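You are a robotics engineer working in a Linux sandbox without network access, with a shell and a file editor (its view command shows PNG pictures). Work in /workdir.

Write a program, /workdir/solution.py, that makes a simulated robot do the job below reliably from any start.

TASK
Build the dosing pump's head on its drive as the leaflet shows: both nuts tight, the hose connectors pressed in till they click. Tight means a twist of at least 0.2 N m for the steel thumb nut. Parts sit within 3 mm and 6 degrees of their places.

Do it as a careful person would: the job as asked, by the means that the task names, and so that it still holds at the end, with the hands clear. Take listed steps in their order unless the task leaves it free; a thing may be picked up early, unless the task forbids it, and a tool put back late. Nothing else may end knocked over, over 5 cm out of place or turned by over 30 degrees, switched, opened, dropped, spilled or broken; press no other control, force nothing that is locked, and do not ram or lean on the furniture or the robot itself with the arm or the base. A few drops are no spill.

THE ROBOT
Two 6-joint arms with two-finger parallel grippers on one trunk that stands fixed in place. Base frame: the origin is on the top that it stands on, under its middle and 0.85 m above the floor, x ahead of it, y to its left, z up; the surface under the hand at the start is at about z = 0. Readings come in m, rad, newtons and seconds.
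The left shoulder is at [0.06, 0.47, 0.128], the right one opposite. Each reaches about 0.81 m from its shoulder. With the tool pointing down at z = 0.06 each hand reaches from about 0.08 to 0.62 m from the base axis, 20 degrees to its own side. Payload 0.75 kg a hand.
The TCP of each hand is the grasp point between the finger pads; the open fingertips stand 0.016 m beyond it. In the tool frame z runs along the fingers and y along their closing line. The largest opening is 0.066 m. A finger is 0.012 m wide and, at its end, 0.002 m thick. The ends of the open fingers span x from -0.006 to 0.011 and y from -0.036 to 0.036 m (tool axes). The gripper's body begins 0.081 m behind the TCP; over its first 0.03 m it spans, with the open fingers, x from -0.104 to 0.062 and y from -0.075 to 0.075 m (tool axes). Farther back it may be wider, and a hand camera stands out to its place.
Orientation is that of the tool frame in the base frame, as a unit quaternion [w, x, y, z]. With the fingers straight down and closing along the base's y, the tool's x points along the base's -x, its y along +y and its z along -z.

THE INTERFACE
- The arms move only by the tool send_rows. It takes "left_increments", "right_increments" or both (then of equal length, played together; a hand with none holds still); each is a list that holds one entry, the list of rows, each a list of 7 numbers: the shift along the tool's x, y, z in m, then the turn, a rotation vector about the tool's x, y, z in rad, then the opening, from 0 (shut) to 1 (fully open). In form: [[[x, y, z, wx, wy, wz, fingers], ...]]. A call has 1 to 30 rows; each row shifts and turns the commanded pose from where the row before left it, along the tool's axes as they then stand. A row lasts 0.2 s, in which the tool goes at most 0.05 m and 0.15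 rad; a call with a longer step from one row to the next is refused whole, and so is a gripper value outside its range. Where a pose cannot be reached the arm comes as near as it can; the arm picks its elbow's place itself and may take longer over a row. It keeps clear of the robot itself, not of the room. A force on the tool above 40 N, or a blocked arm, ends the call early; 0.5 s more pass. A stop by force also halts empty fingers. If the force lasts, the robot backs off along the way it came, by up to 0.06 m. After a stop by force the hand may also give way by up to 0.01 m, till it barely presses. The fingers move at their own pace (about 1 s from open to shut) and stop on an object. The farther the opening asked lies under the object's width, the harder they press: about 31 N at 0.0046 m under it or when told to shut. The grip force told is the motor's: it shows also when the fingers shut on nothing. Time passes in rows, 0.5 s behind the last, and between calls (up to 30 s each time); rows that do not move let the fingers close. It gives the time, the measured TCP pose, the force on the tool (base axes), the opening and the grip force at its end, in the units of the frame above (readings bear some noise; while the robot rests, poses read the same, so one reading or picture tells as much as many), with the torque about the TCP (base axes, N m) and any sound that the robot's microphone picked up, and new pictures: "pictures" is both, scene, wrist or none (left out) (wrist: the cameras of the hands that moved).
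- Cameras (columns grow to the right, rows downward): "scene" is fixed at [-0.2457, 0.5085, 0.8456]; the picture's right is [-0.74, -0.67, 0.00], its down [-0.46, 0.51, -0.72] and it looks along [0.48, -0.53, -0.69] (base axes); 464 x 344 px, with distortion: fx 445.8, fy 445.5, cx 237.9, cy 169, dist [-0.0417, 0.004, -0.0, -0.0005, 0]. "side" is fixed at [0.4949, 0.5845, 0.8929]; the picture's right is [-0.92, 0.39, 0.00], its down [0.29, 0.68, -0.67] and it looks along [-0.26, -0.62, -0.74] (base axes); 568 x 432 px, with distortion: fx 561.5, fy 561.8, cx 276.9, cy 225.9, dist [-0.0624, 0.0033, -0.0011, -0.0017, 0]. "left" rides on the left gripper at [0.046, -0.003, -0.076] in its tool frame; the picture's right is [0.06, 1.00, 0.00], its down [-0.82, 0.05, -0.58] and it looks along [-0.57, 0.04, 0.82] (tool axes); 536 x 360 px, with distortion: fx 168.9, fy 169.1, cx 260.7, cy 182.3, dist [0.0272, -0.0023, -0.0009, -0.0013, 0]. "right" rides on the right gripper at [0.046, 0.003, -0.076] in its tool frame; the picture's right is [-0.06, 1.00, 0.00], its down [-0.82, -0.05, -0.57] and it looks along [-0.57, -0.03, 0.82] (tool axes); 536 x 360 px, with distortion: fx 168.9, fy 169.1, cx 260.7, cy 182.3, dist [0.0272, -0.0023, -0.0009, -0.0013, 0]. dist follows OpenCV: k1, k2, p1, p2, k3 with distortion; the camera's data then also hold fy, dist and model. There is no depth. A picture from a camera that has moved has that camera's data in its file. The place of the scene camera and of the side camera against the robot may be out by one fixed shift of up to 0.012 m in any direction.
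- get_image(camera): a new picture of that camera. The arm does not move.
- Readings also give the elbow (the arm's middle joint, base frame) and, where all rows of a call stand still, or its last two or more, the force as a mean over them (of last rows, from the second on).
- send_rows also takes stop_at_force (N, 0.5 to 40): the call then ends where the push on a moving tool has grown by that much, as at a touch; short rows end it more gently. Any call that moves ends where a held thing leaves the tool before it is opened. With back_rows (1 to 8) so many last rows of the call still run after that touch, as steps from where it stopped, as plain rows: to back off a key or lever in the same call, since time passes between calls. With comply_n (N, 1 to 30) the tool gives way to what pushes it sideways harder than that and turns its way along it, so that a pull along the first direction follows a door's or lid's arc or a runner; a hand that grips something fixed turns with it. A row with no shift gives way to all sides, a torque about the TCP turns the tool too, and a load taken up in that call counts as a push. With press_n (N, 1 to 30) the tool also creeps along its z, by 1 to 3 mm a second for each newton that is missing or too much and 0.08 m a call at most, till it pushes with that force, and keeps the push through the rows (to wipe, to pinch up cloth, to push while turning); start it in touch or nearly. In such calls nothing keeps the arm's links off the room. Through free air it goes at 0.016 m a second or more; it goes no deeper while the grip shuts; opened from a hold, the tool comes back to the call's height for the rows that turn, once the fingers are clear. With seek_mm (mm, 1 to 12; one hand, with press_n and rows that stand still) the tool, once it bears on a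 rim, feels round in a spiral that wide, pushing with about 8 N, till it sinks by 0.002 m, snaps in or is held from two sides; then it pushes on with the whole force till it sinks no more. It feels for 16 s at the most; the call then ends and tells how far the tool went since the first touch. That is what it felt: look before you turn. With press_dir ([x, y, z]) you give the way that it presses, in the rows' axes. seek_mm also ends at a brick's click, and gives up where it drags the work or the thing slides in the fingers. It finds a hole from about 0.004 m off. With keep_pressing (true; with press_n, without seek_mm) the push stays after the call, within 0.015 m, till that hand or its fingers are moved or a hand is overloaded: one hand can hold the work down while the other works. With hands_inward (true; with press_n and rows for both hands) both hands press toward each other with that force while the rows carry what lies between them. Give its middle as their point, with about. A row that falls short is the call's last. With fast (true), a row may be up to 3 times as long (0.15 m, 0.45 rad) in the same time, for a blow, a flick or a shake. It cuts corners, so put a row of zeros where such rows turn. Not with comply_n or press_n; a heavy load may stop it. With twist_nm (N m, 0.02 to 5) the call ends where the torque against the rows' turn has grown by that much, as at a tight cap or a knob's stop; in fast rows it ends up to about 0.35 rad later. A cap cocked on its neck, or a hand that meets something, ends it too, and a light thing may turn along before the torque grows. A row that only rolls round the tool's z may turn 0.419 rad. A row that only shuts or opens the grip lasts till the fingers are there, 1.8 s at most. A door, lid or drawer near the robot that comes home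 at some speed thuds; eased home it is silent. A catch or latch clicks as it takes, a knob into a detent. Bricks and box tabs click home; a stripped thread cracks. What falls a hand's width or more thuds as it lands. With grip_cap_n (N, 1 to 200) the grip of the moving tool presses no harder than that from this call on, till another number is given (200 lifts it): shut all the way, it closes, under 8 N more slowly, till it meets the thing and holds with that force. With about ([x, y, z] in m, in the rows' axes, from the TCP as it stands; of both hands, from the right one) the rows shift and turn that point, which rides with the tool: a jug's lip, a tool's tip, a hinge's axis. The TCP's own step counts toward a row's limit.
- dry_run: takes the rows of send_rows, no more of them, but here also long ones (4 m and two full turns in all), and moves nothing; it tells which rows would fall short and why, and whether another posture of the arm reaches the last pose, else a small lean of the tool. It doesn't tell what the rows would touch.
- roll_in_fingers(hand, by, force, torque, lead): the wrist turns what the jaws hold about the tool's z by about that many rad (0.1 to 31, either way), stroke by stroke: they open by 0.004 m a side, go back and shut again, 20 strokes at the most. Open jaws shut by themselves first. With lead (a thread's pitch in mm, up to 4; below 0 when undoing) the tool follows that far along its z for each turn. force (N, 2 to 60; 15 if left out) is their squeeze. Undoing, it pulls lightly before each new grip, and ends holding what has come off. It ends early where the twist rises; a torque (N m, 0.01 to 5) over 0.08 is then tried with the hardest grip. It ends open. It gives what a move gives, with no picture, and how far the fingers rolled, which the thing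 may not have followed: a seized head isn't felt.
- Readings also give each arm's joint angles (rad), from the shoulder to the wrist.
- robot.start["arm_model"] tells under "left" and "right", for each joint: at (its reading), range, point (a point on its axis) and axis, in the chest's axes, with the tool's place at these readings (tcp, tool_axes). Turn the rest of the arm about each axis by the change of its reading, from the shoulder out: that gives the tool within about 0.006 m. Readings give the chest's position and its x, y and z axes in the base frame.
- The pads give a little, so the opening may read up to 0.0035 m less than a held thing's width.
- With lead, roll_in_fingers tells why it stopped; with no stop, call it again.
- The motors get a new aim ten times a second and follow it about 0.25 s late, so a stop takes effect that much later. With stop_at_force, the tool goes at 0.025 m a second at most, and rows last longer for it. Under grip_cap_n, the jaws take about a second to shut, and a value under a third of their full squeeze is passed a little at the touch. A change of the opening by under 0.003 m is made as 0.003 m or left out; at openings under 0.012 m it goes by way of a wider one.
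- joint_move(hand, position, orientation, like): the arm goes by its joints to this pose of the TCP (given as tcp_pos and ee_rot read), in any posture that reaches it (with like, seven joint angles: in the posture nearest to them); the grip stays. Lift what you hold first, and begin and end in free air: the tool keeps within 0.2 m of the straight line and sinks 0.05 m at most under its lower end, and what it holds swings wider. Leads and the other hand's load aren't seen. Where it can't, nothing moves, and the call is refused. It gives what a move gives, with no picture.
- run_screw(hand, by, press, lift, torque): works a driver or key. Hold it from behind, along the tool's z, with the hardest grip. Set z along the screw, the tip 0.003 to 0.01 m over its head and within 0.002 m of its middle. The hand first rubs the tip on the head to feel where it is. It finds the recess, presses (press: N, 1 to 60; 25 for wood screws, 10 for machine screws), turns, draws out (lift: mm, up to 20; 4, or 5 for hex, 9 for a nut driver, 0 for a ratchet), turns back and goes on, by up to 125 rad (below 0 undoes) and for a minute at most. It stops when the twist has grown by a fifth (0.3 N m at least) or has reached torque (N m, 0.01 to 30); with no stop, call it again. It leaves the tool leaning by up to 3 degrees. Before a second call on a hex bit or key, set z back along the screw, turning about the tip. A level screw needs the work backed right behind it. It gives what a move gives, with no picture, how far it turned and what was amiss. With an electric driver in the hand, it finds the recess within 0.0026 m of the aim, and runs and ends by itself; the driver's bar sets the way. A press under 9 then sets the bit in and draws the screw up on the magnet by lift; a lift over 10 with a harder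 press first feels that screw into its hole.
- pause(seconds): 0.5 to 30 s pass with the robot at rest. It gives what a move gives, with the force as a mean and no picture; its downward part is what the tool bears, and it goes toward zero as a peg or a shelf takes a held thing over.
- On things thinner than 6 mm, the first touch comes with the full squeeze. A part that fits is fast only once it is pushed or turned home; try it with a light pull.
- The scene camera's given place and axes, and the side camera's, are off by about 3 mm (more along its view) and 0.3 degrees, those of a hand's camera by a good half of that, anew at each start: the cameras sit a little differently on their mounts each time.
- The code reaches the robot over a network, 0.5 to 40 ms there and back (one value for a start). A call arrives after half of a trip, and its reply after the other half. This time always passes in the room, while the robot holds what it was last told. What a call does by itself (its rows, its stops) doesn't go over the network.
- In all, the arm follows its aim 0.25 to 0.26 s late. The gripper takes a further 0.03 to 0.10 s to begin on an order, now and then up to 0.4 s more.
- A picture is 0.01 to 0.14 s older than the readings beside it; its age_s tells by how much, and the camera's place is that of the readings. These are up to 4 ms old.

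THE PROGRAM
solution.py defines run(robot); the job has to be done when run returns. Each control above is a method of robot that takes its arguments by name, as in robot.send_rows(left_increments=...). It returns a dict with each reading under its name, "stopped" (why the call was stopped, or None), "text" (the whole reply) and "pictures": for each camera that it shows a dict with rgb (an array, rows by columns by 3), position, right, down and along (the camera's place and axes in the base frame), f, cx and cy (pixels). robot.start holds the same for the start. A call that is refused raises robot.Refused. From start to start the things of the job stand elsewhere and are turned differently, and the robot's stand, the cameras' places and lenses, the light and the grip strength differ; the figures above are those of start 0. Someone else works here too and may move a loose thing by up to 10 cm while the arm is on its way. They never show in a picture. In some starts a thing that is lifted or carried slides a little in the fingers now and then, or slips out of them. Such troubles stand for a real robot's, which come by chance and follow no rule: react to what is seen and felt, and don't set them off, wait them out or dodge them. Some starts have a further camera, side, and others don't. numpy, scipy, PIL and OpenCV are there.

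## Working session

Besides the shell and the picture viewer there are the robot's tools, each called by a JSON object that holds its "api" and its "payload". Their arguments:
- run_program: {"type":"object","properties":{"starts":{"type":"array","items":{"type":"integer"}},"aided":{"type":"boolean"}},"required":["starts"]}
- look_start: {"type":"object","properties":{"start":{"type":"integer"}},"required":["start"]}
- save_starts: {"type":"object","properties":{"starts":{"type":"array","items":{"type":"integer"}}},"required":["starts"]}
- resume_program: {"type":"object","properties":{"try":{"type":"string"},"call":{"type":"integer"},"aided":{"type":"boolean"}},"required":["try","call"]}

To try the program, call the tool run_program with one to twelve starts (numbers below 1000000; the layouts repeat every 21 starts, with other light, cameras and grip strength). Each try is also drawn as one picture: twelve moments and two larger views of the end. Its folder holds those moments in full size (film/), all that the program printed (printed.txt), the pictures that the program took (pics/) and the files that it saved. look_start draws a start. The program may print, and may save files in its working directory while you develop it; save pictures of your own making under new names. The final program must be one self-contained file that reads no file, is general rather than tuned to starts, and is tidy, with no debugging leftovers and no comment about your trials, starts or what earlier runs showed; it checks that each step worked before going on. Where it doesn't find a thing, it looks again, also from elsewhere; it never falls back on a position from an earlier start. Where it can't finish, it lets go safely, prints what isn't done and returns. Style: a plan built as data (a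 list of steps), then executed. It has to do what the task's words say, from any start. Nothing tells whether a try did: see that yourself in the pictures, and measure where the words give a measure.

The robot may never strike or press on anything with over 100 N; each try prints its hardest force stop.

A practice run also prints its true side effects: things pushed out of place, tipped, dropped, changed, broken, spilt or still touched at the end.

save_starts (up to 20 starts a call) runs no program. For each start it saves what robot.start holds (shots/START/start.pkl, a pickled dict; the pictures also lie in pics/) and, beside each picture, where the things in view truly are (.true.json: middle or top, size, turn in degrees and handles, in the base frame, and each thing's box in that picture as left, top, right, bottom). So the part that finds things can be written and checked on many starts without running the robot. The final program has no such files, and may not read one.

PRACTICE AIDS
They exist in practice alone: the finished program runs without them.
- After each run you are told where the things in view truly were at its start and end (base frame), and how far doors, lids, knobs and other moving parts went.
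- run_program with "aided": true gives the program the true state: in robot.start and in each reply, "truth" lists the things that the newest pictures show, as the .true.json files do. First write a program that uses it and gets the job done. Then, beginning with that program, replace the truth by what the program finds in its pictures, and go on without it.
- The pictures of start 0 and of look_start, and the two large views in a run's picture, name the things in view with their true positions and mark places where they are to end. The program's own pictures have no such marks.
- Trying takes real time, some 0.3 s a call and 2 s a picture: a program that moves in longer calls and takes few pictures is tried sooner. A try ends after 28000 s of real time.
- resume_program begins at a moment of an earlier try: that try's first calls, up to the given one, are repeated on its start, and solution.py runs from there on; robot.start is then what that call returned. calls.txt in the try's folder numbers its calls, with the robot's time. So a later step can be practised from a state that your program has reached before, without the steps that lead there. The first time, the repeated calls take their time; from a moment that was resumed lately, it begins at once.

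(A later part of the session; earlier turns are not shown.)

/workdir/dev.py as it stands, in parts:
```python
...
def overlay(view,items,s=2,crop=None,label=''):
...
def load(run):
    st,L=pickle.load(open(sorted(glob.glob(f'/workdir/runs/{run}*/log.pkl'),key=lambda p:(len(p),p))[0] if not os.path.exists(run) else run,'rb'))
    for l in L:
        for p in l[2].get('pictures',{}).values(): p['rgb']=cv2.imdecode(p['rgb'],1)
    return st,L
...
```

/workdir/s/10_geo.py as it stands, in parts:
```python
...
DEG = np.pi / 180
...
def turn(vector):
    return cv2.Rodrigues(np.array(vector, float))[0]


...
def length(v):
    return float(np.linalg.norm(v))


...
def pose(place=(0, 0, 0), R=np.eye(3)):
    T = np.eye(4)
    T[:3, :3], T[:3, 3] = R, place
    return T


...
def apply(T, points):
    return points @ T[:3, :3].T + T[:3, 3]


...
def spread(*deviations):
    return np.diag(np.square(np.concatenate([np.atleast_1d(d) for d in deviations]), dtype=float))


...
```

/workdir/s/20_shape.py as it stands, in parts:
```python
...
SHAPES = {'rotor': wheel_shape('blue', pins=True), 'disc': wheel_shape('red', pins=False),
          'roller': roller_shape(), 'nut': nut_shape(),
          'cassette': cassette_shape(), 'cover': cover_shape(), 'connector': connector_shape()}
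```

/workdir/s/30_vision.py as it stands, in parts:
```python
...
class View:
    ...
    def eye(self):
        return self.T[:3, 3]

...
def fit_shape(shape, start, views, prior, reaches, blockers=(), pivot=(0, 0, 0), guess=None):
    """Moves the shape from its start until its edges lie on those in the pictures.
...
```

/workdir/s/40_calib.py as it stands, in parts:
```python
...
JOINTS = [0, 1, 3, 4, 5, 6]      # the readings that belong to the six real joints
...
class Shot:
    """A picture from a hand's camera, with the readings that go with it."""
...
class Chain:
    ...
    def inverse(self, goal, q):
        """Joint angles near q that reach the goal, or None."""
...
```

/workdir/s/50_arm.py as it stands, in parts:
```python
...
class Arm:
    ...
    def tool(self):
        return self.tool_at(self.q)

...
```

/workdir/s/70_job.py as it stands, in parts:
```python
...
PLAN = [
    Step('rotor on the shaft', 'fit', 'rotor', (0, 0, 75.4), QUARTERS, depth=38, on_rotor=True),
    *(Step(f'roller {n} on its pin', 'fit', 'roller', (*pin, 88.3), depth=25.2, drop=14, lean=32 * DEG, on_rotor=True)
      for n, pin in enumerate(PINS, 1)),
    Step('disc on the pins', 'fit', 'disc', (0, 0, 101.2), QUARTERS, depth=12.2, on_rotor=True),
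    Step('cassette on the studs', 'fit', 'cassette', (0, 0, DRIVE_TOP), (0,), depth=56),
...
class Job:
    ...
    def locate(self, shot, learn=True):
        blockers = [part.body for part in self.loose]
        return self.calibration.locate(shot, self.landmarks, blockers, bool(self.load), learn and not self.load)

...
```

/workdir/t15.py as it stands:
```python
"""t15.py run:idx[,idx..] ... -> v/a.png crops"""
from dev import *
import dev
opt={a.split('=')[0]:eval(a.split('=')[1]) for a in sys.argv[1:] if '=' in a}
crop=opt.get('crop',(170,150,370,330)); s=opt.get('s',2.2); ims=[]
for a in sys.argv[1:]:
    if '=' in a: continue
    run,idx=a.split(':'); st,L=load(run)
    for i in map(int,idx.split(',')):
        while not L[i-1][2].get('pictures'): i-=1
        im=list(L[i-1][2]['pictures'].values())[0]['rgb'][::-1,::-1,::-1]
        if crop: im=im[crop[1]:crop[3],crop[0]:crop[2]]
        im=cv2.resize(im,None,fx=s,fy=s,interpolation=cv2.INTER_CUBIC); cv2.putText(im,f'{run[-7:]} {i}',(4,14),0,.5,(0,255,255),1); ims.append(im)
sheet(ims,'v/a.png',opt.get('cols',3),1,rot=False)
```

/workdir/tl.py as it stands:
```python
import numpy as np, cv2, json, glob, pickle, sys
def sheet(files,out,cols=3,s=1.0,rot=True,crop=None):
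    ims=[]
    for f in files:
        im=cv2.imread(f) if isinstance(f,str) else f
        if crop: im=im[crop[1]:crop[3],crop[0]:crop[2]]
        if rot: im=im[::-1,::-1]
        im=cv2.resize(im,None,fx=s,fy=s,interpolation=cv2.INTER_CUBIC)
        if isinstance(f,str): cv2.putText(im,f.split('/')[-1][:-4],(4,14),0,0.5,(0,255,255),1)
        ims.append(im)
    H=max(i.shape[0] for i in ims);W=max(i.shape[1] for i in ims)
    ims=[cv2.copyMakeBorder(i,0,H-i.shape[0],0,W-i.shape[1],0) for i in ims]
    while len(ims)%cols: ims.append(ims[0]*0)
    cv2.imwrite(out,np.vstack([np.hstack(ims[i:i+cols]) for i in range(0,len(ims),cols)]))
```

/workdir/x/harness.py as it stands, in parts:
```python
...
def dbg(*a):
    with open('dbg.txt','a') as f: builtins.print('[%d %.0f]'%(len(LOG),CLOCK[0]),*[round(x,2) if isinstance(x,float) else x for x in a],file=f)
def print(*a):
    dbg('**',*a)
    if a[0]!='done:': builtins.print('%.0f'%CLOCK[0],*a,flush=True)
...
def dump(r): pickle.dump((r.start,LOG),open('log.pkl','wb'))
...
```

```bash
cd /workdir && cat > t16.py <<'E'
from dev import *
run,a,b=sys.argv[1],int(sys.argv[2]),int(sys.argv[3]); h=sys.argv[4] if len(sys.argv)>4 else 'right'
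st,L=load(run)
for i in range(a-1,b):
    n,k,r,_=L[i]
    if n!='send_rows': print(i+1,n); continue
    if h+'_increments' not in k: print(i+1,'other'); continue
    R=np.array(k[h+'_increments'][0]); t=[l for l in r['text'].split('\n') if l and not l.startswith(('left_','right_','chest','clock','pictures','truth'))]
    print(i+1,'%.0f'%r['clock'],len(R),(R[:,:3].sum(0)*1000).round(1),R[:,3:6].sum(0).round(2),'g%.0f'%(R[-1,6]*66),'->',(np.array(r[h+'_tcp_pos'])*1000).round(1),'q5 %.2f'%r[h+'_joint angles'][6],'o%.1f'%(r[h+'_opening']*1000),'F',r[h+'_force'],'T',r[h+'_wrist_torque'],' '.join(t)[:60])
E
python3 t16.py 025_start29 336 361; python3 t16.py 025_start39 423 441
```

```text
336 374 2 [-2.9  5.  -5.4] [-0.    0.02  0.02] g34 -> [ 322.5 -130.4  137.9] q5 -2.84 o35.0 F [6.8, 8.4, 0.7] T [-0.13, 0.22, -0.01] right joints allow a turn about the tool's z of: [5.76, -0.1
337 get_image
338 375 1 [0. 0. 0.] [0. 0. 0.] g0 -> [ 322.2 -130.2  137.5] q5 -2.84 o24.7 F [5.6, 9.1, 0.1] T [-0.37, 0.19, -0.01] right joints allow a turn about the tool's z of: [5.76, -0.1
339 378 17 [0. 0. 0.] [0.   0.   5.69] g0 -> [ 316.1 -127.2  137.1] q5 1.42 o23.2 F [-2.4, -2.0, 4.3] T [0.14, -0.18, -0.03] right joints allow a turn about the tool's z of: [1.571, -4.
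340 380 5 [0. 0. 0.] [0.   0.   0.09] g0 -> [ 315.7 -126.7  137.1] q5 1.47 o23.2 F [-1.5, 1.4, 0.4] T [-0.17, 0.26, 0.2] right joints allow a turn about the tool's z of: [1.571, -4.
341 381 4 [0. 0. 0.] [0.   0.   0.05] g0 -> [ 315.4 -125.7  137.5] q5 1.55 o22.0 F [-4.0, 0.8, -0.1] T [0.01, 0.04, -0.04] right joints allow a turn about the tool's z of: [1.396, -4.
342 383 5 [0. 0. 0.] [0.   0.   0.08] g0 -> [ 314.9 -124.4  137.4] q5 1.63 o21.3 F [0.1, 4.4, 4.2] T [-0.31, 0.18, -0.01] right joints allow a turn about the tool's z of: [1.396, -4.
343 384 4 [0. 0. 0.] [0.   0.   0.07] g0 -> [ 314.7 -123.4  137.3] q5 1.70 o20.5 F [1.2, 7.1, 2.4] T [-0.21, 0.2, 0.05] right joints allow a turn about the tool's z of: [1.222, -4.
344 385 4 [0. 0. 0.] [0.   0.   0.07] g0 -> [ 314.5 -122.9  137.4] q5 1.75 o20.5 F [1.0, 5.9, -0.2] T [-0.18, 0.16, 0.26] right joints allow a turn about the tool's z of: [1.222, -4.
345 387 4 [0. 0. 0.] [0.   0.   0.05] g0 -> [ 314.9 -122.9  137.4] q5 1.81 o19.4 F [-0.8, 2.7, 0.1] T [-0.25, 0.16, 0.11] right joints allow a turn about the tool's z of: [1.222, -4.
346 388 4 [0. 0. 0.] [0.   0.   0.06] g0 -> [ 315.2 -122.1  137.2] q5 1.87 o18.2 F [0.9, 6.5, 0.4] T [-0.18, 0.16, 0.12] right joints allow a turn about the tool's z of: [1.047, -4.
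347 389 4 [0. 0. 0.] [0.   0.   0.06] g0 -> [ 315.6 -121.4  137.4] q5 1.96 o17.1 F [0.2, 6.3, 0.0] T [-0.1, 0.26, -0.09] right joints allow a turn about the tool's z of: [1.047, -4.
348 391 5 [0. 0. 0.] [0.   0.   0.08] g0 -> [ 315.9 -121.5  137.4] q5 2.01 o16.7 F [-0.8, 3.9, -0.2] T [0.09, -0.12, 0.28] right joints allow a turn about the tool's z of: [0.873, -5.
349 392 4 [0. 0. 0.] [0.   0.   0.05] g0 -> [ 316.1 -121.6  137.4] q5 2.05 o16.3 F [-1.8, 2.8, 0.5] T [0.25, -0.19, 0.31] right joints allow a turn about the tool's z of: [0.873, -5.
350 393 4 [0. 0. 0.] [0.   0.   0.04] g0 -> [ 316.8 -122.3  137.6] q5 2.13 o15.6 F [3.2, 6.6, -4.6] T [-0.01, 0.12, 0.01] right joints allow a turn about the tool's z of: [0.873, -5.
351 395 4 [0. 0. 0.] [0.   0.   0.08] g0 -> [ 318.  -122.6  137.4] q5 2.20 o13.7 F [4.7, 10.9, 0.8] T [-0.24, 0.16, 0.02] right joints allow a turn about the tool's z of: [0.698, -5.
352 396 4 [0. 0. 0.] [0.   0.   0.08] g0 -> [ 319.  -123.6  137.6] q5 2.28 o12.5 F [0.9, 4.0, 0.2] T [0.21, -0.15, 0.03] right joints allow a turn about the tool's z of: [0.698, -5.
353 397 4 [0. 0. 0.] [0.   0.   0.07] g0 -> [ 319.8 -123.8  137.6] q5 2.35 o11.8 F [3.2, 6.8, 1.6] T [0.13, 0.02, 0.11] right joints allow a turn about the tool's z of: [0.698, -5.
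354 399 4 [0. 0. 0.] [0.   0.   0.07] g0 -> [ 320.3 -123.9  137.6] q5 2.40 o11.0 F [3.0, 4.6, -0.4] T [0.11, 0.02, 0.16] right joints allow a turn about the tool's z of: [0.524, -5.
355 400 3 [0. 0. 0.] [ 0.    0.   -0.03] g0 -> [ 320.3 -124.   137.7] q5 2.40 o11.0 F [0.2, 2.5, -0.4] T [0.36, -0.09, -0.01] right joints allow a turn about the tool's z of: [0.524, -5.
356 401 1 [0. 0. 0.] [0. 0. 0.] g34 -> [ 321.3 -128.5  136.9] q5 2.40 o35.0 F [-1.3, -0.9, -1.3] T [0.28, -0.12, 0.02] right joints allow a turn about the tool's z of: [0.524, -5.
357 405 16 [0. 0. 0.] [ 0.    0.   -5.25] g34 -> [ 362.8 -167.7  140.8] q5 -2.81 o31.9 F [9.3, -16.7, 3.5] T [0.12, -0.1, -0.28] right joints allow a turn about the tool's z of: [5.76, -0.1
358 get_image
359 407 7 [ 6.3 -0.8 -9.5] [0.01 0.03 0.  ] g34 -> [ 361.9 -159.5  148.3] q5 -2.85 o32.3 F [1.6, -20.6, 5.2] T [0.11, -0.15, -0.02] right joints allow a turn about the tool's z of: [5.76, -0.1
360 get_image
361 408 6 [-13.7 -33.1   7.9] [ 0.03 -0.03 -0.06] g34 -> [ 366.3 -167.2  147.7] q5 -2.84 o35.0 F [-2.2, -4.6, -0.8] T [-0.04, 0.02, 0.02] right joints allow a turn about the tool's z of: [5.76, -0.1
423 506 1 [0. 0. 0.] [0. 0. 0.] g0 -> [ 329.3 -136.4  136.6] q5 -2.85 o24.4 F [-6.4, -4.9, 0.1] T [0.09, -0.04, 0.0] right joints allow a turn about the tool's z of: [5.76, -0.1
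424 509 17 [0. 0. 0.] [0.   0.   5.71] g0 -> [ 324.7 -135.5  136.3] q5 1.36 o24.4 F [-0.5, 1.0, -0.4] T [-0.03, -0.02, -0.2] right joints allow a turn about the tool's z of: [1.571, -4.
425 511 5 [0. 0. 0.] [0.   0.   0.09] g0 -> [ 325.2 -135.6  136.3] q5 1.39 o24.1 F [2.6, 5.8, 6.5] T [-0.27, 0.21, 0.26] right joints allow a turn about the tool's z of: [1.571, -4.
426 512 3 [0. 0. 0.] [0.   0.   0.03] g0 -> [ 325.2 -135.5  136.3] q5 1.42 o24.1 F [-0.5, -1.6, -0.6] T [0.13, -0.11, 0.25] right joints allow a turn about the tool's z of: [1.571, -4.
427 513 3 [0. 0. 0.] [0.   0.   0.03] g0 -> [ 325.2 -135.5  136.3] q5 1.44 o24.1 F [-1.5, -1.5, 0.2] T [0.22, -0.17, 0.28] right joints allow a turn about the tool's z of: [1.571, -4.
428 514 3 [0. 0. 0.] [0.   0.   0.03] g0 -> [ 325.2 -135.5  136.4] q5 1.47 o24.1 F [-2.0, -1.5, 1.2] T [0.14, -0.15, 0.3] right joints allow a turn about the tool's z of: [1.396, -4.
429 515 3 [0. 0. 0.] [0.   0.   0.02] g0 -> [ 325.1 -135.4  136.4] q5 1.49 o24.1 F [-1.1, 0.1, -0.2] T [0.03, 0.02, 0.28] right joints allow a turn about the tool's z of: [1.396, -4.
430 516 3 [0. 0. 0.] [0.   0.   0.03] g0 -> [ 325.  -135.3  136.4] q5 1.52 o24.1 F [-1.3, -0.9, 0.0] T [0.02, -0.03, 0.26] right joints allow a turn about the tool's z of: [1.396, -4.
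431 518 3 [0. 0. 0.] [0.   0.   0.02] g0 -> [ 324.8 -135.   136.4] q5 1.55 o24.1 F [-1.2, 0.3, 0.2] T [-0.2, 0.08, 0.21] right joints allow a turn about the tool's z of: [1.396, -4.
432 519 3 [0. 0. 0.] [0.   0.   0.03] g0 -> [ 324.6 -134.5  136.6] q5 1.59 o23.8 F [-1.5, 0.9, -0.6] T [0.04, -0.08, 0.08] right joints allow a turn about the tool's z of: [1.396, -4.
433 520 4 [0. 0. 0.] [0.   0.   0.04] g0 -> [ 324.3 -134.1  136.6] q5 1.63 o23.8 F [-1.5, 0.4, -0.1] T [0.02, -0.12, 0.19] right joints allow a turn about the tool's z of: [1.396, -4.
434 521 3 [0. 0. 0.] [0.   0.   0.03] g0 -> [ 323.9 -133.3  136.5] q5 1.68 o23.1 F [1.7, 5.2, 3.5] T [-0.14, 0.16, 0.03] right joints allow a turn about the tool's z of: [1.222, -4.
435 522 4 [0. 0. 0.] [0.   0.   0.05] g0 -> [ 323.7 -132.6  136.6] q5 1.73 o22.8 F [1.2, 4.6, 0.4] T [-0.15, 0.0, 0.06] right joints allow a turn about the tool's z of: [1.222, -4.
436 524 4 [0. 0. 0.] [0.   0.   0.05] g0 -> [ 323.4 -132.1  136.6] q5 1.77 o22.4 F [0.5, 5.2, 1.9] T [-0.07, 0.21, 0.18] right joints allow a turn about the tool's z of: [1.222, -4.
437 525 4 [0. 0. 0.] [0.   0.   0.04] g0 -> [ 323.2 -131.7  136.6] q5 1.81 o22.4 F [0.7, 4.4, 0.4] T [-0.24, 0.02, 0.16] right joints allow a turn about the tool's z of: [1.222, -4.
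438 526 4 [0. 0. 0.] [0.   0.   0.04] g0 -> [ 322.8 -131.1  136.8] q5 1.85 o21.8 F [1.7, 4.7, 0.9] T [-0.07, 0.23, 0.15] right joints allow a turn about the tool's z of: [1.047, -4.
439 528 4 [0. 0. 0.] [0.   0.   0.04] g0 -> [ 322.7 -130.8  136.8] q5 1.88 o21.8 F [-0.7, 1.5, 1.0] T [0.25, 0.0, 0.31] right joints allow a turn about the tool's z of: [1.047, -4.
440 529 3 [0. 0. 0.] [ 0.    0.   -0.06] g0 -> [ 322.3 -130.7  136.8] q5 1.85 o21.5 F [-1.8, 1.8, -0.5] T [0.32, -0.22, 0.04] right joints allow a turn about the tool's z of: [1.047, -4.
441 530 1 [0. 0. 0.] [0. 0. 0.] g34 -> [ 327.  -135.9  136.1] q5 1.86 o34.7 F [0.5, 2.1, -1.0] T [0.19, -0.12, -0.06] right joints allow a turn about the tool's z of: [1.047, -4.
```

```bash
cd /workdir && cat > t17.py <<'E'
from dev import *
run,a,b=sys.argv[1],int(sys.argv[2]),int(sys.argv[3]); names=sys.argv[4:]
st,L=load(run); last=None
for i in range(a-1,b):
    t=L[i][2].get('truth')
    if not t: continue
    t=t['things'] if isinstance(t,dict) else t
    s=' | '.join('%s %s %s/%s'%(x['name'][-5:],(np.array(x['centre'])*1000).round().astype(int),x['yaw'],x.get('tilt')) for x in t if any(n in x['name'] for n in names) and (x['centre'][2]>.06 or 'low' in names))
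    if s!=last: print(i+1,s)
    last=s
E
python3 t17.py 025_start39 352 490 drive nut; python3 t17.py 025_start22 316 490 drive nut;  python3 t17.py 025_start34 408 680 drive nut | tail -22
```

```text
352 drive [325 -90  67] -90.0/0 | b nut [ 330 -139  129] 41.0/0
358 drive [325 -90  67] -90.0/0 | b nut [ 330 -139  128] 74.0/0
368 drive [325 -90  67] -90.0/0 | b nut [ 330 -139  127] 108.0/0
378 drive [325 -90  67] -90.0/0 | b nut [ 330 -139  126] 142.0/0
388 drive [325 -90  67] -90.0/0 | b nut [ 330 -139  125] 177.0/0
400 drive [325 -90  67] -90.0/0 | b nut [ 329 -139  125] -150.0/0
402 drive [325 -90  67] -90.0/0 | b nut [ 329 -139  124] -150.0/0
412 drive [325 -90  67] -90.0/0 | b nut [ 329 -139  124] -118.0/0
423 drive [325 -90  67] -90.0/0 | b nut [ 329 -139  124] -119.0/0
424 drive [325 -90  67] -90.0/0 | b nut [ 329 -139  123] -9.0/0
429 drive [325 -90  67] -90.0/0 | b nut [ 329 -139  123] -10.0/0
451 drive [326 -93  67] -92.0/0 | b nut [ 329 -142  123] -14.0/0
459 drive [326 -93  67] -92.0/0 | b nut [ 329 -142  123] -15.0/0
461 drive [326 -93  67] -93.0/0 | b nut [ 329 -142  123] -15.0/0
462 drive [326 -93  67] -93.0/0 | b nut [ 328 -143  123] -15.0/0
478 drive [328 -98  67] -97.0/0 | b nut [ 327 -148  123] -17.0/0
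479 drive [328 -99  67] -97.0/0 | b nut [ 327 -148  123] -18.0/0
480 drive [ 328 -100   67] -98.0/0 | b nut [ 326 -149  123] -19.0/0
316 drive [310 -68  67] -92.0/0 | b nut [ 313 -117  129] -148.0/0
322 drive [310 -68  67] -92.0/0 | b nut [ 313 -117  128] -116.0/0
329 drive [310 -68  67] -92.0/0 | b nut [ 313 -117  128] -115.0/0
330 drive [309 -69  67] -92.0/0 | b nut [ 313 -117  128] -83.0/0
331 drive [309 -69  67] -92.0/0 | b nut [ 313 -118  128] -84.0/0
332 drive [309 -69  67] -92.0/0 | b nut [ 313 -118  127] -84.0/0
339 drive [309 -69  67] -92.0/0 | b nut [ 313 -118  127] -83.0/0
340 drive [309 -69  67] -92.0/0 | b nut [ 313 -118  127] -49.0/0
341 drive [309 -69  67] -92.0/0 | b nut [ 313 -118  126] -49.0/0
348 drive [309 -69  67] -92.0/0 | b nut [ 313 -118  125] -15.0/0
357 drive [309 -69  67] -92.0/0 | b nut [ 313 -118  125] -14.0/0
358 drive [309 -69  67] -92.0/0 | b nut [ 313 -118  125] 20.0/0
359 drive [309 -69  67] -92.0/0 | b nut [ 313 -119  125] 21.0/0
360 drive [309 -69  67] -92.0/0 | b nut [ 313 -119  124] 21.0/0
365 drive [309 -69  67] -92.0/0 | b nut [ 313 -119  125] 22.0/0
366 drive [309 -69  67] -92.0/0 | b nut [ 313 -118  124] 56.0/0
376 drive [309 -70  67] -92.0/0 | b nut [ 312 -119  123] 163.0/0
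378 drive [309 -70  67] -92.0/0 | b nut [ 312 -119  123] 162.0/0
395 drive [309 -70  67] -92.0/0 | b nut [ 312 -119  123] 162.0/0 | b nut [310 -16 157] 15.0/1
397 drive [309 -70  67] -92.0/0 | b nut [ 312 -119  123] 162.0/0 | b nut [318 -20 134] 15.0/1
399 drive [309 -70  67] -92.0/0 | b nut [ 312 -119  123] 162.0/0 | b nut [316 -21 133] 15.0/1
401 drive [310 -70  67] -92.0/0 | b nut [ 312 -119  123] 162.0/0 | b nut [317 -21 129] 14.0/0
415 drive [310 -70  67] -92.0/0 | b nut [ 312 -119  123] 162.0/0 | b nut [316 -21 129] 15.0/0
416 drive [309 -70  67] -92.0/0 | b nut [ 312 -119  123] 162.0/0 | b nut [317 -21 129] 49.0/0
418 drive [309 -70  67] -92.0/0 | b nut [ 312 -119  123] 162.0/0 | b nut [317 -21 128] 49.0/0
425 drive [309 -70  67] -92.0/0 | b nut [ 312 -119  123] 162.0/0 | b nut [317 -21 128] 50.0/0
426 drive [310 -69  67] -92.0/0 | b nut [ 312 -119  123] 162.0/0 | b nut [317 -21 127] 91.0/0
434 drive [309 -70  67] -92.0/0 | b nut [ 312 -119  123] 162.0/0 | b nut [317 -21 126] 125.0/0
442 drive [309 -69  67] -92.0/0 | b nut [ 312 -119  123] 162.0/0 | b nut [317 -21 126] 158.0/0
450 drive [309 -70  67] -92.0/0 | b nut [ 312 -119  123] 162.0/0 | b nut [317 -21 125] -169.0/0
452 drive [309 -70  67] -92.0/0 | b nut [ 312 -119  123] 162.0/0 | b nut [317 -21 125] -173.0/0
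460 drive [309 -69  67] -92.0/0 | b nut [ 312 -119  123] 162.0/0 | b nut [317 -21 124] -142.0/0
472 drive [309 -70  67] -92.0/0 | b nut [ 312 -119  123] 162.0/0 | b nut [316 -21 123] -56.0/0
473 drive [309 -70  67] -92.0/0 | b nut [ 312 -119  123] 162.0/0 | b nut [316 -21 123] -57.0/0
474 drive [309 -70  67] -92.0/0 | b nut [ 312 -119  123] 162.0/0 | b nut [316 -21 123] -59.0/0
475 drive [309 -70  67] -92.0/0 | b nut [ 312 -119  123] 162.0/0 | b nut [316 -21 123] -61.0/0
476 drive [309 -70  67] -92.0/0 | b nut [ 312 -119  123] 162.0/0 | b nut [316 -21 123] -63.0/0
477 drive [309 -70  67] -92.0/0 | b nut [ 312 -119  123] 162.0/0 | b nut [316 -21 123] -65.0/0
478 drive [309 -70  67] -92.0/0 | b nut [ 312 -119  123] 162.0/0 | b nut [316 -21 123] -66.0/0
479 drive [309 -70  67] -92.0/0 | b nut [ 312 -119  123] 162.0/0 | b nut [316 -21 123] -68.0/0
480 drive [309 -70  67] -92.0/0 | b nut [ 312 -119  123] 162.0/0 | b nut [316 -21 123] -69.0/0
481 drive [309 -70  67] -92.0/0 | b nut [ 312 -119  123] 162.0/0 | b nut [316 -21 123] -71.0/0
483 drive [309 -70  67] -92.0/0 | b nut [ 312 -119  123] 162.0/0 | b nut [316 -21 123] -70.0/0
539 drive [325 -90  67] -90.0/0 | b nut [330 -41 130] -91.0/0 | b nut [ 330 -139  123] -163.0/0
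540 drive [325 -90  67] -90.0/0 | b nut [330 -42 131] -57.0/0 | b nut [ 330 -139  123] -163.0/0
541 drive [325 -90  67] -90.0/0 | b nut [330 -41 132] -57.0/0 | b nut [ 330 -139  123] -163.0/0
542 drive [325 -90  67] -90.0/0 | b nut [330 -41 129] -61.0/0 | b nut [ 330 -139  123] -163.0/0
552 drive [325 -90  67] -90.0/0 | b nut [331 -42 134] -27.0/1 | b nut [ 330 -139  123] -163.0/0
554 drive [325 -90  67] -90.0/0 | b nut [330 -41 129] -31.0/0 | b nut [ 330 -139  123] -163.0/0
564 drive [325 -90  67] -90.0/0 | b nut [330 -41 128] 2.0/0 | b nut [ 330 -139  123] -163.0/0
573 drive [325 -90  67] -90.0/0 | b nut [330 -41 128] 3.0/0 | b nut [ 330 -139  123] -163.0/0
574 drive [325 -90  67] -90.0/0 | b nut [330 -41 127] 37.0/0 | b nut [ 330 -139  123] -163.0/0
584 drive [325 -90  67] -90.0/0 | b nut [330 -41 126] 70.0/0 | b nut [ 330 -139  123] -163.0/0
592 drive [325 -90  67] -90.0/0 | b nut [330 -41 125] 104.0/0 | b nut [ 330 -139  123] -163.0/0
603 drive [325 -90  67] -90.0/0 | b nut [330 -41 125] 105.0/0 | b nut [ 330 -139  123] -163.0/0
604 drive [325 -89  67] -91.0/0 | b nut [330 -41 124] 143.0/0 | b nut [ 329 -139  123] -164.0/0
606 drive [325 -90  67] -91.0/0 | b nut [330 -41 124] 143.0/0 | b nut [ 329 -139  123] -164.0/0
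612 drive [325 -90  67] -91.0/0 | b nut [330 -41 124] 178.0/0 | b nut [ 329 -139  123] -164.0/0
614 drive [324 -90  67] -91.0/0 | b nut [330 -41 124] 178.0/0 | b nut [ 329 -139  123] -164.0/0
624 drive [324 -90  67] -91.0/0 | b nut [330 -41 123] -65.0/0 | b nut [ 329 -139  123] -164.0/0
630 drive [325 -89  67] -91.0/0 | b nut [330 -40 123] -65.0/0 | b nut [ 329 -138  123] -164.0/0
671 drive [325 -89  67] -91.0/0 | b nut [330 -40 123] -67.0/0 | b nut [ 329 -138  123] -164.0/0
672 drive [325 -89  67] -91.0/0 | b nut [330 -41 123] -67.0/0 | b nut [ 329 -138  123] -164.0/0
673 drive [325 -89  67] -91.0/0 | b nut [330 -41 123] -68.0/0 | b nut [ 329 -138  123] -164.0/0
674 drive [325 -89  67] -91.0/0 | b nut [330 -41 123] -68.0/0 | b nut [ 329 -139  123] -164.0/0
```

```bash
cd /workdir && cat > v.sh <<'E'
#!/bin/bash
# v.sh run from to : compact dbg lines between two call numbers
awk -v a=$2 -v b=$3 '{n=substr($1,2)+0; if(n>=a&&n<=b)print}' runs/$1/dbg.txt | grep -v "settle\|survey\|leaflet\|== state\|MISSED" | sed -E 's/np.float64\(([0-9.]+)\)/\1/g; s/\.0([],])/\1/g; s/ +/ /g; s/\[ /[/g; s/; the commanded.*//; s/vis-read \[[^]]*\]//; s/holder ([0-9.]+\/[0-9]+) \[[^]]*\] [-0-9.]+/h\1/' | cut -c1-${4:-200}
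E
chmod +x v.sh; ./v.sh 025_start22 485 735 | grep -v "refit 0...\? [01]\.[789]\|grip miss"
```

```text
[485 621] on seat nut 0.86/55@122.9 [0.2 48.8 122.9] 0.03
[485 621] ** done: nut 2 tight
[485 621] == route connector 1 pressed in [-58.7 -356.8 7. ] [('right', 6.9, [-95, -235, 28], 45), ('right', 4.2, [-52, -46, 117], 0)]
[492 638] gripped 12.0 33.3
[494 639] load 1.0 fit 0.84/36 [-0. -0.3 0. ] [-0.1 -0.2 0.2] slid 0.83 [-0. -0.3 0.1] 0 at [-58.7 -358.2 36.4] TRUE-est [3.1 3.2 -0.4] tilt 91/89
[496 644] load 0.81 h0.78/57 fit 0.71/36 [0. -0.2 -0.1] [0.1 0.4 -0.2] slid 0.78 [0.5 -0.2 -1.5] 0 at [-95. -236.6 49.9] TRUE-est [2.1 1.3 0.1] tilt 2/0
[498 646] load 0.78 h0.81/56 fit 0.67/36 [-0.1 -0.2 -0.1] [0.2 0.3 -0.3] slid 0.73 [0.4 -0.2 -1.3] 0 at [-94.7 -237.3 43.9] TRUE-est [1.9 2.1 -0.9] tilt 2/0
[500 647] load 0.76 h0.82/53 fit 0.63/36 [0. -0.1 -0.1] [0.2 0.3 -0.3] slid 0.69 [0.4 -0.2 -1.2] 0 at [-95.8 -236.5 40.5] TRUE-est [2. 2.3 -0.5] tilt 2/0
[502 648] load 0.73 h0.78/58 fit 0.67/36 [-0. -0.2 -0.1] [0.2 -0.2 -0.3] slid 0.73 [0.5 -0.2 -1.6] -2 at [-93. -234. 42.7] TRUE-est [2. 1.9 -0.7] tilt 2/1
[504 650] load 0.7 h0.79/42 fit 0.65/23 [-0.1 -0.1 -0.1] [0.1 -0.1 -0.2] slid 0.74 [0.4 -0.2 -1.6] -5 at [-95.2 -235.1 30.3] TRUE-est [2.3 1.9 -0.3] tilt 2/0
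[504 650] tap (0, 0) sunk 6.99 off [-0.1 -1.1] [0.7, -2.3, 4.3]
[506 651] load 0.7 h0.70/41 fit 0.79/24 [-0.1 -0.1 -0. ] [-0.2 -0. 0.3] slid 0.80 [0. -0.1 -0.4] -2 at [-95. -234.9 29.8] TRUE-est [2.1 2.7 -0.8] tilt 6/1
[508 652] load 0.67 h0.71/41 fit 0.76/24 [-0.1 -0.1 -0.1] [-0.2 0.1 0.3] slid 0.78 [0.2 -0.1 -0.7] 0 at [-94.7 -234.9 29.7] TRUE-est [1.7 3.7 -0.7] tilt 6/0
[510 654] load 0.68 h0.73/39 fit 0.49/15 [-0.1 -0.1 -0. ] [-0.1 -0.1 0.1] slid 0.77 [-0.8 -0.3 -0.5] 9 at [-94.6 -234.7 27.3] TRUE-est [1.7 1.5 0.7] tilt 1/1
[514 657] == route connector 1 pressed in [-94.4 -234.9 28. ] [('right', 4.2, [-52, -46, 117], 0)]
[516 662] refit 0.87 0.66/42 [-0.7 0. -0.1] [-179.9 1.3 -0.1]
[516 662] == route connector 1 pressed in [57.8 -332.5 6.9] [('right', 4.5, [-10, -135, 15], 0), ('right', 6.9, [-95, -279, 28], 45), ('right', 4.2, [-52, -46, 117], 0)]
[520 677] refit 0.28 0.69/54 [-0.2 -0.2 -0.1] [-0.1 -0.1 0.1]
[521 678] gripped 12.2 33.3
[523 679] load 0.37 fit 0.74/32 [-0.4 -0.3 -0.1] [-0. 0.6 -0.7] slid 0.74 [-0.2 -0.3 -0.6] 2 at [58.2 -330.6 36.4] TRUE-est [2.4 0.7 -0.4] tilt 91/91
[526 686] load 0.84 fit 0.69/32 [-0.5 -0.3 -0. ] [-0. 0.9 -0.2] slid 0.72 [0.5 -0.4 -2.6] 6 at [-11.3 -135.2 29.2] TRUE-est [2. 1. -0.2] tilt 91/91
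[528 688] load 0.76 fit 0.59/32 [-0.4 -0.3 -0. ] [-0. 0.5 -0.2] slid 0.71 [0.4 -0.3 -3. ] 7 at [-8.7 -134.3 19.4] TRUE-est [1.4 1.1 -0.4] tilt 90/90
[530 689] load 0.81 fit 0.69/32 [0.1 -0. -0. ] [-0. 0.1 -0. ] slid 0.70 [0.2 -0. -0.9] 2 at [-10.2 -135. 18.9] TRUE-est [1.9 -0.2 -2.9] tilt 84/90
[532 690] load 0.74 fit 0.70/32 [0. -0. -0.1] [0. 0.2 0.1] slid 0.73 [0.4 -0. -1.3] 2 at [-9.9 -134.9 18.5] TRUE-est [1.6 -0.3 -3.5] tilt 84/90
[534 691] load 0.72 fit 0.72/32 [-0.1 -0. -0.1] [0. 0.3 0.1] slid 0.74 [0.6 -0. -1.7] 3 at [-9.9 -134.4 18.6] TRUE-est [1.6 -0.8 -3.6] tilt 84/90
[536 693] load 0.67 fit 0.67/32 [0.1 -0. -0. ] [0. 0.1 0.1] slid 0.71 [0.2 -0. -1. ] 3 at [-9.3 -133.8 18.4] TRUE-est [2. -0.4 -3.4] tilt 84/90
[538 694] load 0.8 fit 0.68/32 [-0.3 -0.1 -0. ] [0. 1.2 0.5] slid 0.71 [0.4 -0.1 -1.8] 5 at [-8.6 -134.5 16.8] TRUE-est [1.3 0.4 -1.8] tilt 90/92
[538 694] ** setback: the connector sticks on its way down
[572 738] drive h0.79/1142
[572 738] on seat connector 0.00/42@117.0 0.00/53@122.0 0.00/50@127.0 [-52. -46. 117.] 0.0
[572 738] found connector 0.78@[61, -334, 7]/90 0.43@[54, 335, 7]/90
[572 738] == route connector 1 pressed in [53.8 335. 6.9] [('left', 4, [-10, 245, 15], 15), ('right', 6.4, [-95, -279, 28], 48), ('right', 4.2, [-52, -46, 117], 0)]
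[575 773] refit 0.03 0.19/45 [1.8 1.2 0. ] [-90.9 -155.3 -0. ]
[575 773] found connector
[575 773] ** setback: the connector is not where it was
[604 804] drive h0.76/1391
[604 804] on seat connector 0.00/69@117.0 0.00/86@122.0 0.00/88@127.0 [-52. -46. 122.] 0.0
[604 804] found connector 0.84@[61, -334, 7]/90
[604 804] == route connector 1 pressed in [60.7 -334.2 7.1] [('right', 4.4, [-10, -135, 15], 0), ('right', 6.7, [-95, -279, 28], 45), ('right', 4.2, [-52, -46, 117], 0)]
[608 840] refit 0.95 0.66/54 [-0.3 -0.1 -0.1] [-0.3 -0.2 -0.1]
[610 841] refit 1.0 0.68/55 [-0.2 -0. -0.1] [-0.6 -0.4 0.5]
[611 842] gripped 12.5 32.8
[613 844] load 0.86 fit 0.73/35 [-0.1 0.1 -0. ] [0. 0.4 0.5] slid 0.73 [0.2 0.2 -1. ] 2 at [63.2 -332.5 36.5] TRUE-est [-0.7 1.7 0.5] tilt 91/92
[616 852] load 0.81 fit 0.78/33 [-0. 0.1 -0.1] [0. 0.5 0.2] slid 0.78 [0.9 0.1 -2.5] 4 at [-13.7 -135. 27.4] TRUE-est [1.4 -0.3 0.6] tilt 91/91
[618 853] load 0.86 fit 0.71/34 [0. 0. -0.1] [0. 0.3 0.2] slid 0.77 [1. 0.1 -2.9] 5 at [-8.7 -134.7 20.8] TRUE-est [1.3 0.5 0.2] tilt 90/90
[620 854] load 0.87 fit 0.73/34 [-0.1 0. -0.1] [0. 0.5 0.2] slid 0.77 [0.9 0.1 -3. ] 5 at [-9.6 -133.3 17.9] TRUE-est [1.3 -1.9 0.1] tilt 90/90
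[622 855] load 0.88 fit 0.73/34 [-0.1 0. -0. ] [0. 0.6 0.2] slid 0.77 [0.8 0.1 -2.6] 5 at [-11.8 -135.9 18. ] TRUE-est [1.6 -2.4 0. ] tilt 89/90
[624 856] load 0.86 fit 0.71/34 [-0.1 0. -0.1] [0. 0.6 0.2] slid 0.76 [0.9 0.1 -2.8] 5 at [-9. -134.6 15.5] TRUE-est [0.8 -1.6 0.5] tilt 89/90
[628 860] == route connector 1 pressed in [-7.7 -134.9 14.9] [('right', 6.7, [-95, -279, 28], 45), ('right', 4.2, [-52, -46, 117], 0)]
[635 872] gripped 12.5 33.4
[637 873] load 0.79 fit 0.69/23 [-0.6 0.2 -0.2] [0.1 -0.5 0.2] slid 0.69 [-0.7 0.2 -0.1] -1 at [-9. -136.3 44.7] TRUE-est [0.8 0.1 -0.7] tilt 92/92
[639 879] load 0.9 h0.99/8 fit 0.37/22 [-0.6 0. -0.1] [0.1 -0.4 0.1] slid 0.39 [-0.7 -0. 0. ] -1 at [-95. -279.7 51.1] TRUE-est [0.7 0.4 -2.1] tilt 1/1
[641 880] load 0.66 h0.93/4 fit 0.35/22 [-0.5 0. -0.1] [0. -0.3 0.1] slid 0.36 [-0.7 0. 0.2] -1 at [-94.9 -279.6 43.2] TRUE-est [0.6 0.3 -1.2] tilt 1/0
[643 882] load 0.85 h0.66/5 fit 0.31/22 [-0.5 0. -0.1] [0.1 -0.1 0.2] slid 0.33 [-0.8 -0. 0.3] -1 at [-94.2 -279. 31. ] TRUE-est [0.9 -0.3 -2. ] tilt 1/0
[643 882] tap (0, 0) sunk 7.02 off [0.8 0.4] [2.1, 1.9, 4.8]
[645 883] load 0.87 h0.82/5 fit 0.28/21 [-0.5 0. -0.1] [0.1 0.1 0.1] slid 0.29 [-0.9 0.1 0.5] -1 at [-94.5 -279.2 29.3] TRUE-est [1.2 1. -1.3] tilt 1/0
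[645 883] ** setback: the connector does not lie in the fingers as it should
[678 923] drive h0.78/1295
[678 923] on seat connector 0.00/35@117.0 0.00/43@122.0 0.00/43@127.0 [-52. -46. 117.] 0.0
[678 923] found connector 0.86@[-10, -137, 15]/90 0.40@[109, -183, 7]/90
[678 923] == route connector 1 pressed in [-9.7 -136.8 14.9] [('right', 6.7, [-95, -279, 28], 45), ('right', 4.2, [-52, -46, 117], 0)]
[685 962] gripped 12.2 32.8
[687 963] load 0.83 fit 0.67/22 [-0.2 -0. -0.1] [-0.1 -0.2 -0.2] slid 0.68 [-0.3 -0. 0. ] 0 at [-8.5 -136.1 44.2] TRUE-est [0.2 -0.1 -0.2] tilt 91/91
[689 968] load 0.82 h0.80/5 fit 0.38/22 [-0.2 -0.1 -0. ] [0. -0.1 0.1] slid 0.39 [-0.3 -0.1 0.2] 0 at [-95.1 -278.5 51. ] TRUE-est [0.8 0.2 -2. ] tilt 1/1
[691 970] load 0.74 h0.00/0 fit 0.33/22 [-0.2 -0.1 -0.1] [-0. -0.2 -0.1] slid 0.34 [-0.3 -0.1 0.1] 0 at [-95.6 -278.8 41.2] TRUE-est [0.2 0.5 -1.2] tilt 1/0
[693 971] load 0.81 h0.00/0 fit 0.32/22 [-0.2 -0.1 -0. ] [0. -0. 0.] slid 0.33 [-0.4 -0.1 0.3] 0 at [-94.5 -278.9 42.5] TRUE-est [1.1 0.6 -1.5] tilt 1/0
[695 972] load 0.92 h0.00/0 fit 0.36/22 [-0.1 -0. -0. ] [0. 0. 0.1] slid 0.37 [-0.2 -0.1 0.2] 0 at [-94.4 -279.5 30.7] TRUE-est [1.1 1.3 -1.7] tilt 1/0
[695 972] tap (0, 0) sunk 7.29 off [0.6 -0.1] [3.7, 3.6, 4.1]
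[697 973] load 0.88 h0.00/6 fit 0.35/22 [-0.1 -0. -0. ] [-0. -0.1 -0. ] slid 0.35 [-0.2 -0. 0.1] 0 at [-94.1 -279.5 29.3] TRUE-est [0.8 0.2 -1.3] tilt 1/0
[701 977] refit 0.54 0.65/35 [0.5 -0.4 -0.1] [-0. 0. -0.]
[701 977] == route connector 1 pressed in [-93.7 -279.9 27.9] [('right', 4.2, [-52, -46, 117], 0)]
[703 981] refit 0.46 0.65/43 [0. 0.8 -0. ] [-129.3 125.2 -0.1]
[703 981] == route connector 1 pressed in [-93.7 -279.1 27.9] [('right', 6.9, [-10, -190, 15], 45), ('right', 7.1, [-95, -235, 28], 45), ('right', 4.2, [-52, -46, 117], 0)]
[705 992] refit 0.47 0.69/34 [-0.1 -0.8 -0. ] [-162.3 76.6 -0.5]
[705 992] == route connector 1 pressed in [-93.8 -279.9 27.8] [('right', 4.2, [-52, -46, 117], 0)]
[707 996] refit 0.54 0.68/37 [0.9 1.2 0. ] [-0. -0. -0.]
[709 997] refit 0.4 0.66/35 [-0.4 0.5 -0.1] [-0.1 -0.1 -0. ]
[710 998] gripped 12.2 32.8
[712 1000] load 0.84 fit 0.71/24 [-0.3 0. -0.1] [-0.1 1.2 0. ] slid 0.81 [0.4 0.2 0.2] -6 at [-95.9 -277.5 58. ] TRUE-est [1.5 0.2 1. ] tilt 1/0
[714 1002] load 0.79 h0.74/88 fit 0.71/23 [0.2 0. 0. ] [0.3 0.5 0.1] slid 0.89 [-0.8 -0.1 0.8] 9 at [-53.6 -46.4 137.8] TRUE-est [0.2 -0.4 1.2] tilt 0/6
[716 1004] load 0.79 h0.75/86 fit 0.88/23 [0.1 -0. 0. ] [-0.4 0.4 0. ] slid 0.89 [-0.1 -0. 0.4] 1 at [-51.6 -46.4 130.3] TRUE-est [-0.8 -0.2 1.7] tilt 3/1
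[718 1005] load 0.82 h0.74/76 fit 0.85/21 [-0.2 -0. -0. ] [-0. 0.1 0. ] slid 0.86 [-0.3 0. 0.2] 0 at [-52.1 -45.8 122.9] TRUE-est [-1.3 -0.9 2.1] tilt 3/1
[718 1005] tap (0, 0) sunk 4.11 off [-0.1 0.2] [-0.4, -2.1, 8]
[720 1007] load 0.8 h0.74/75 fit 0.86/21 [-0.2 -0. -0. ] [-0. 0. 0.] slid 0.87 [-0.4 -0. 0.4] 0 at [-52.1 -46. 122.4] TRUE-est [-1.3 -0.7 1.6] tilt 3/0
[720 1007] press 6 [0.2, 0.5, 0.8]
[722 1009] load 0.83 h0.74/75 fit 0.83/21 [-0.2 -0. -0.1] [-0.1 0.2 0. ] slid 0.84 [-0.3 -0. 0.1] 0 at [-52. -46. 121.4] TRUE-est [-1.4 -0.7 1.6] tilt 3/0
[722 1009] press 12 [0.6, 2.7, 6.1]
[724 1010] load 0.81 h0.74/76 fit 0.81/21 [-0.2 -0. -0.1] [-0.1 0.1 0. ] slid 0.80 [0. -0. -0.7] 0 at [-52. -46. 119.8] TRUE-est [-1.4 -0.8 2.2] tilt 3/0
[724 1010] press 17 [2.8, 5.6, 13.3]
[726 1012] load 0.81 h0.74/74 fit 0.81/21 [-0.2 -0. -0.1] [-0.1 0.2 0. ] slid 0.82 [-0.7 0.1 1.3] 1 at [-52. -46. 119.] TRUE-est [-1.4 0.3 2. ] tilt 3/0
[726 1012] press 21 [1.1, 4.1, 16.4]
[727 1014] !! heard: snap
[728 1014] load 0.84 h0.77/73 fit 0.74/16 [-0.2 0. -0.1] [-0.2 0.1 0. ] slid 0.85 [0.5 0.1 -0.1] 3 at [-51.9 -45.8 115.1] TRUE-est [-1.5 0.1 1.9] tilt 3/0
[728 1014] press 24 heard: snap [3.3, 7.8, 16.3]
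[732 1017] on seat connector 0.72/34@115.4 0.53/43@120.2 0.25/42@126.7 [-52.4 -46.1 115.4] 0.1
[732 1017] ** done: connector 1 pressed in
[732 1017] == route connector 2 pressed in [109.4 -183.1 6.9] [('right', 9.8, [-10, -135, 15], 30), ('right', 6.9, [-95, -279, 28], 45), ('right', 4.2, [-52, 46, 117], 0)]
[734 1028] refit 0.85 0.23/41 [0.9 2.2 -0. ] [-0. -0.1 -0.1]
[734 1028] found connector
[734 1028] ** setback: the connector is not where it was
```

```bash
cd /workdir && python3 t15.py 025_start22:491,498,514,520,528,641,716,732 "crop=(215,140,325,250)" s=3.6 cols=4
```

```text
(no output)
```

View /workdir/v/a.png

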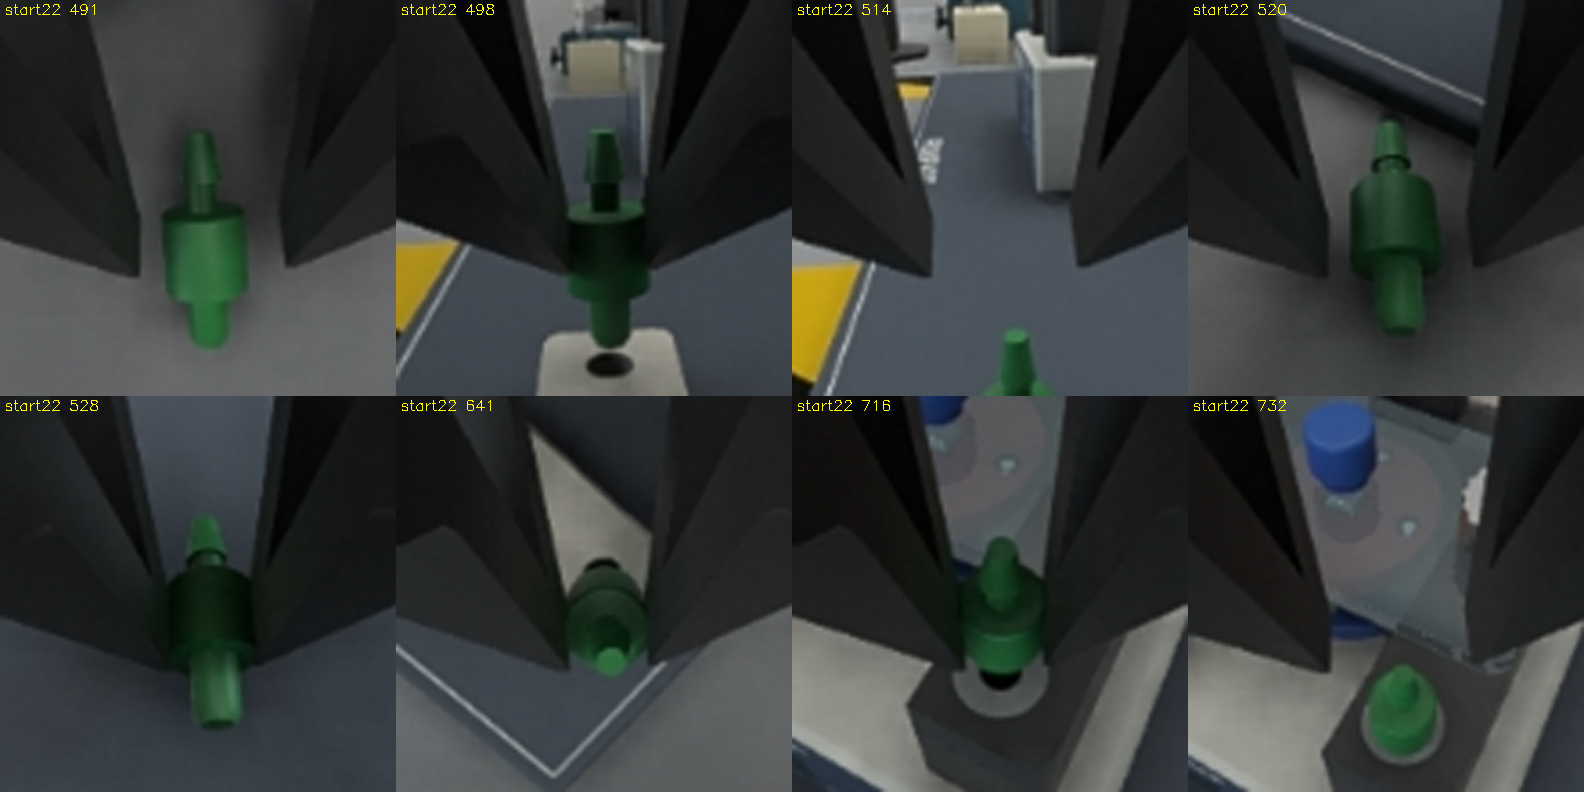

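```bash
cd /workdir && cat > off.py <<'E'
"""offline access to a run: job state + views"""
from dev import *
import dev
def state(run,n):
    class U(pickle.Unpickler):
        def persistent_load(s,p): return getattr(dev,p)
        def find_class(s,m,nm):
            return getattr(dev,nm) if hasattr(dev,nm) and not m.startswith(('numpy','builtins')) else super().find_class(m,nm)
    job=Job.__new__(Job); job.__dict__.update(U(open(f'/workdir/runs/{run}/state_{n}.pkl','rb')).load())
    job.done=[s for s in PLAN if s.name in job.done]; job.load=None
    return job
def shot_at(L,i):
    while not L[i-1][2].get('pictures'): i-=1
    h=L[i-1][1]['camera']; j=i-1
    while L[j][0]=='get_image': j-=1
    r=L[j][2]; return Shot(h,L[i-1][2]['pictures'][h],np.array(r[h+'_joint angles'])[JOINTS],1000*r[h+'_opening']),L[i-1][2].get('truth')
def things(t): return t['things'] if isinstance(t,dict) else t
def frame(st):
    d=[t for t in things(st['truth']) if t['name']=='pump drive'][0]; yaw=(d['yaw']+90)*DEG
    return inverse(pose(np.r_[d['centre'][:2],0]*1000+5*turn(yaw*Z)[:,0],turn(yaw*Z)))
E
cat > t18.py <<'E'
from off import *
run='025_start22'; st,L=load(run); job=state(run,12); job.loose=[]; F=frame(st); D=[]
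for i in (491,494,498,500,514,516,520,523,526,528,612,616,637,641,703,707,712,716,732):
    s,t=shot_at(L,i); v=job.calibration.locate(s,job.landmarks,[],True,False)
    c=[x for x in things(t) if 'conn' in x['name']]; c=min(c,key=lambda x:length(apply(F,np.array(x['centre'])*1000)-v.tool[:3,3]))
    p=apply(F,np.array(c['centre'])*1000)
    Rs=[np.eye(3)] if c['tilt']<20 else [turn(a*DEG*Z)@turn(np.pi/2*Y) for a in range(0,360,15)]
    f=max((fit_shape(SHAPES['connector'],pose(p,R),[v],spread([2,2,.7],[.04,.04,.15]),(6,4,2.5,1.5)) for R in Rs),key=lambda f:f.score)
    D.append((i,v,f.T,p)); print(i,round(f.score,2),f.count,(f.T[:3,3]-p).round(1),end=' | ')
pickle.dump([(i,s.__dict__,T,p) for i,s,T,p in D],open('v/conn.pkl','wb'))
sheet([overlay(v,[(SHAPES['connector'],T)],5,(T[:3,3],300,380),str(i)) for i,v,T,p in D if i in (491,498,514,520,528,641,707,712,716,732)],'v/a.png',5,1,rot=False)
E
python3 t18.py
```

```text
491 0.79 55 [ 0.3 -0.7 -0. ] | 494 0.85 37 [-0.4 -1.3  0.2] | 498 0.71 38 [-0.8  0.6  0.4] | 500 0.66 37 [-0.9 -0.1  0.2] | 514 0.71 52 [-0.8 -0.5  0. ] | 516 0.72 44 [-0.7  0.4 -0.1] | 520 0.68 55 [ 0.6 -0.3 -0.1] | 523 0.75 34 [ 0.8 -0.3 -0. ] | 526 0.71 33 [-0.6  0.3  0. ] | 528 0.45 33 [ 0.   0.4 -0. ] | 612 0.69 55 [ 0.1 -0.6 -0.2] | 616 0.75 33 [-0.3  0.9 -0. ] | 637 0.59 22 [0.1 0.7 0.3] | 641 0.37 23 [0.1 0.1 0. ] | 703 0.69 43 [-1.1  0.4 -0.1] | 707 0.72 45 [-0.9  0.3 -0.1] | 712 0.74 23 [-0.9  0.6 -0. ] | 716 0.8 24 [0.3 0.9 0. ] | 732 0.76 43 [ 0.3  1.8 -0. ] | 
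```

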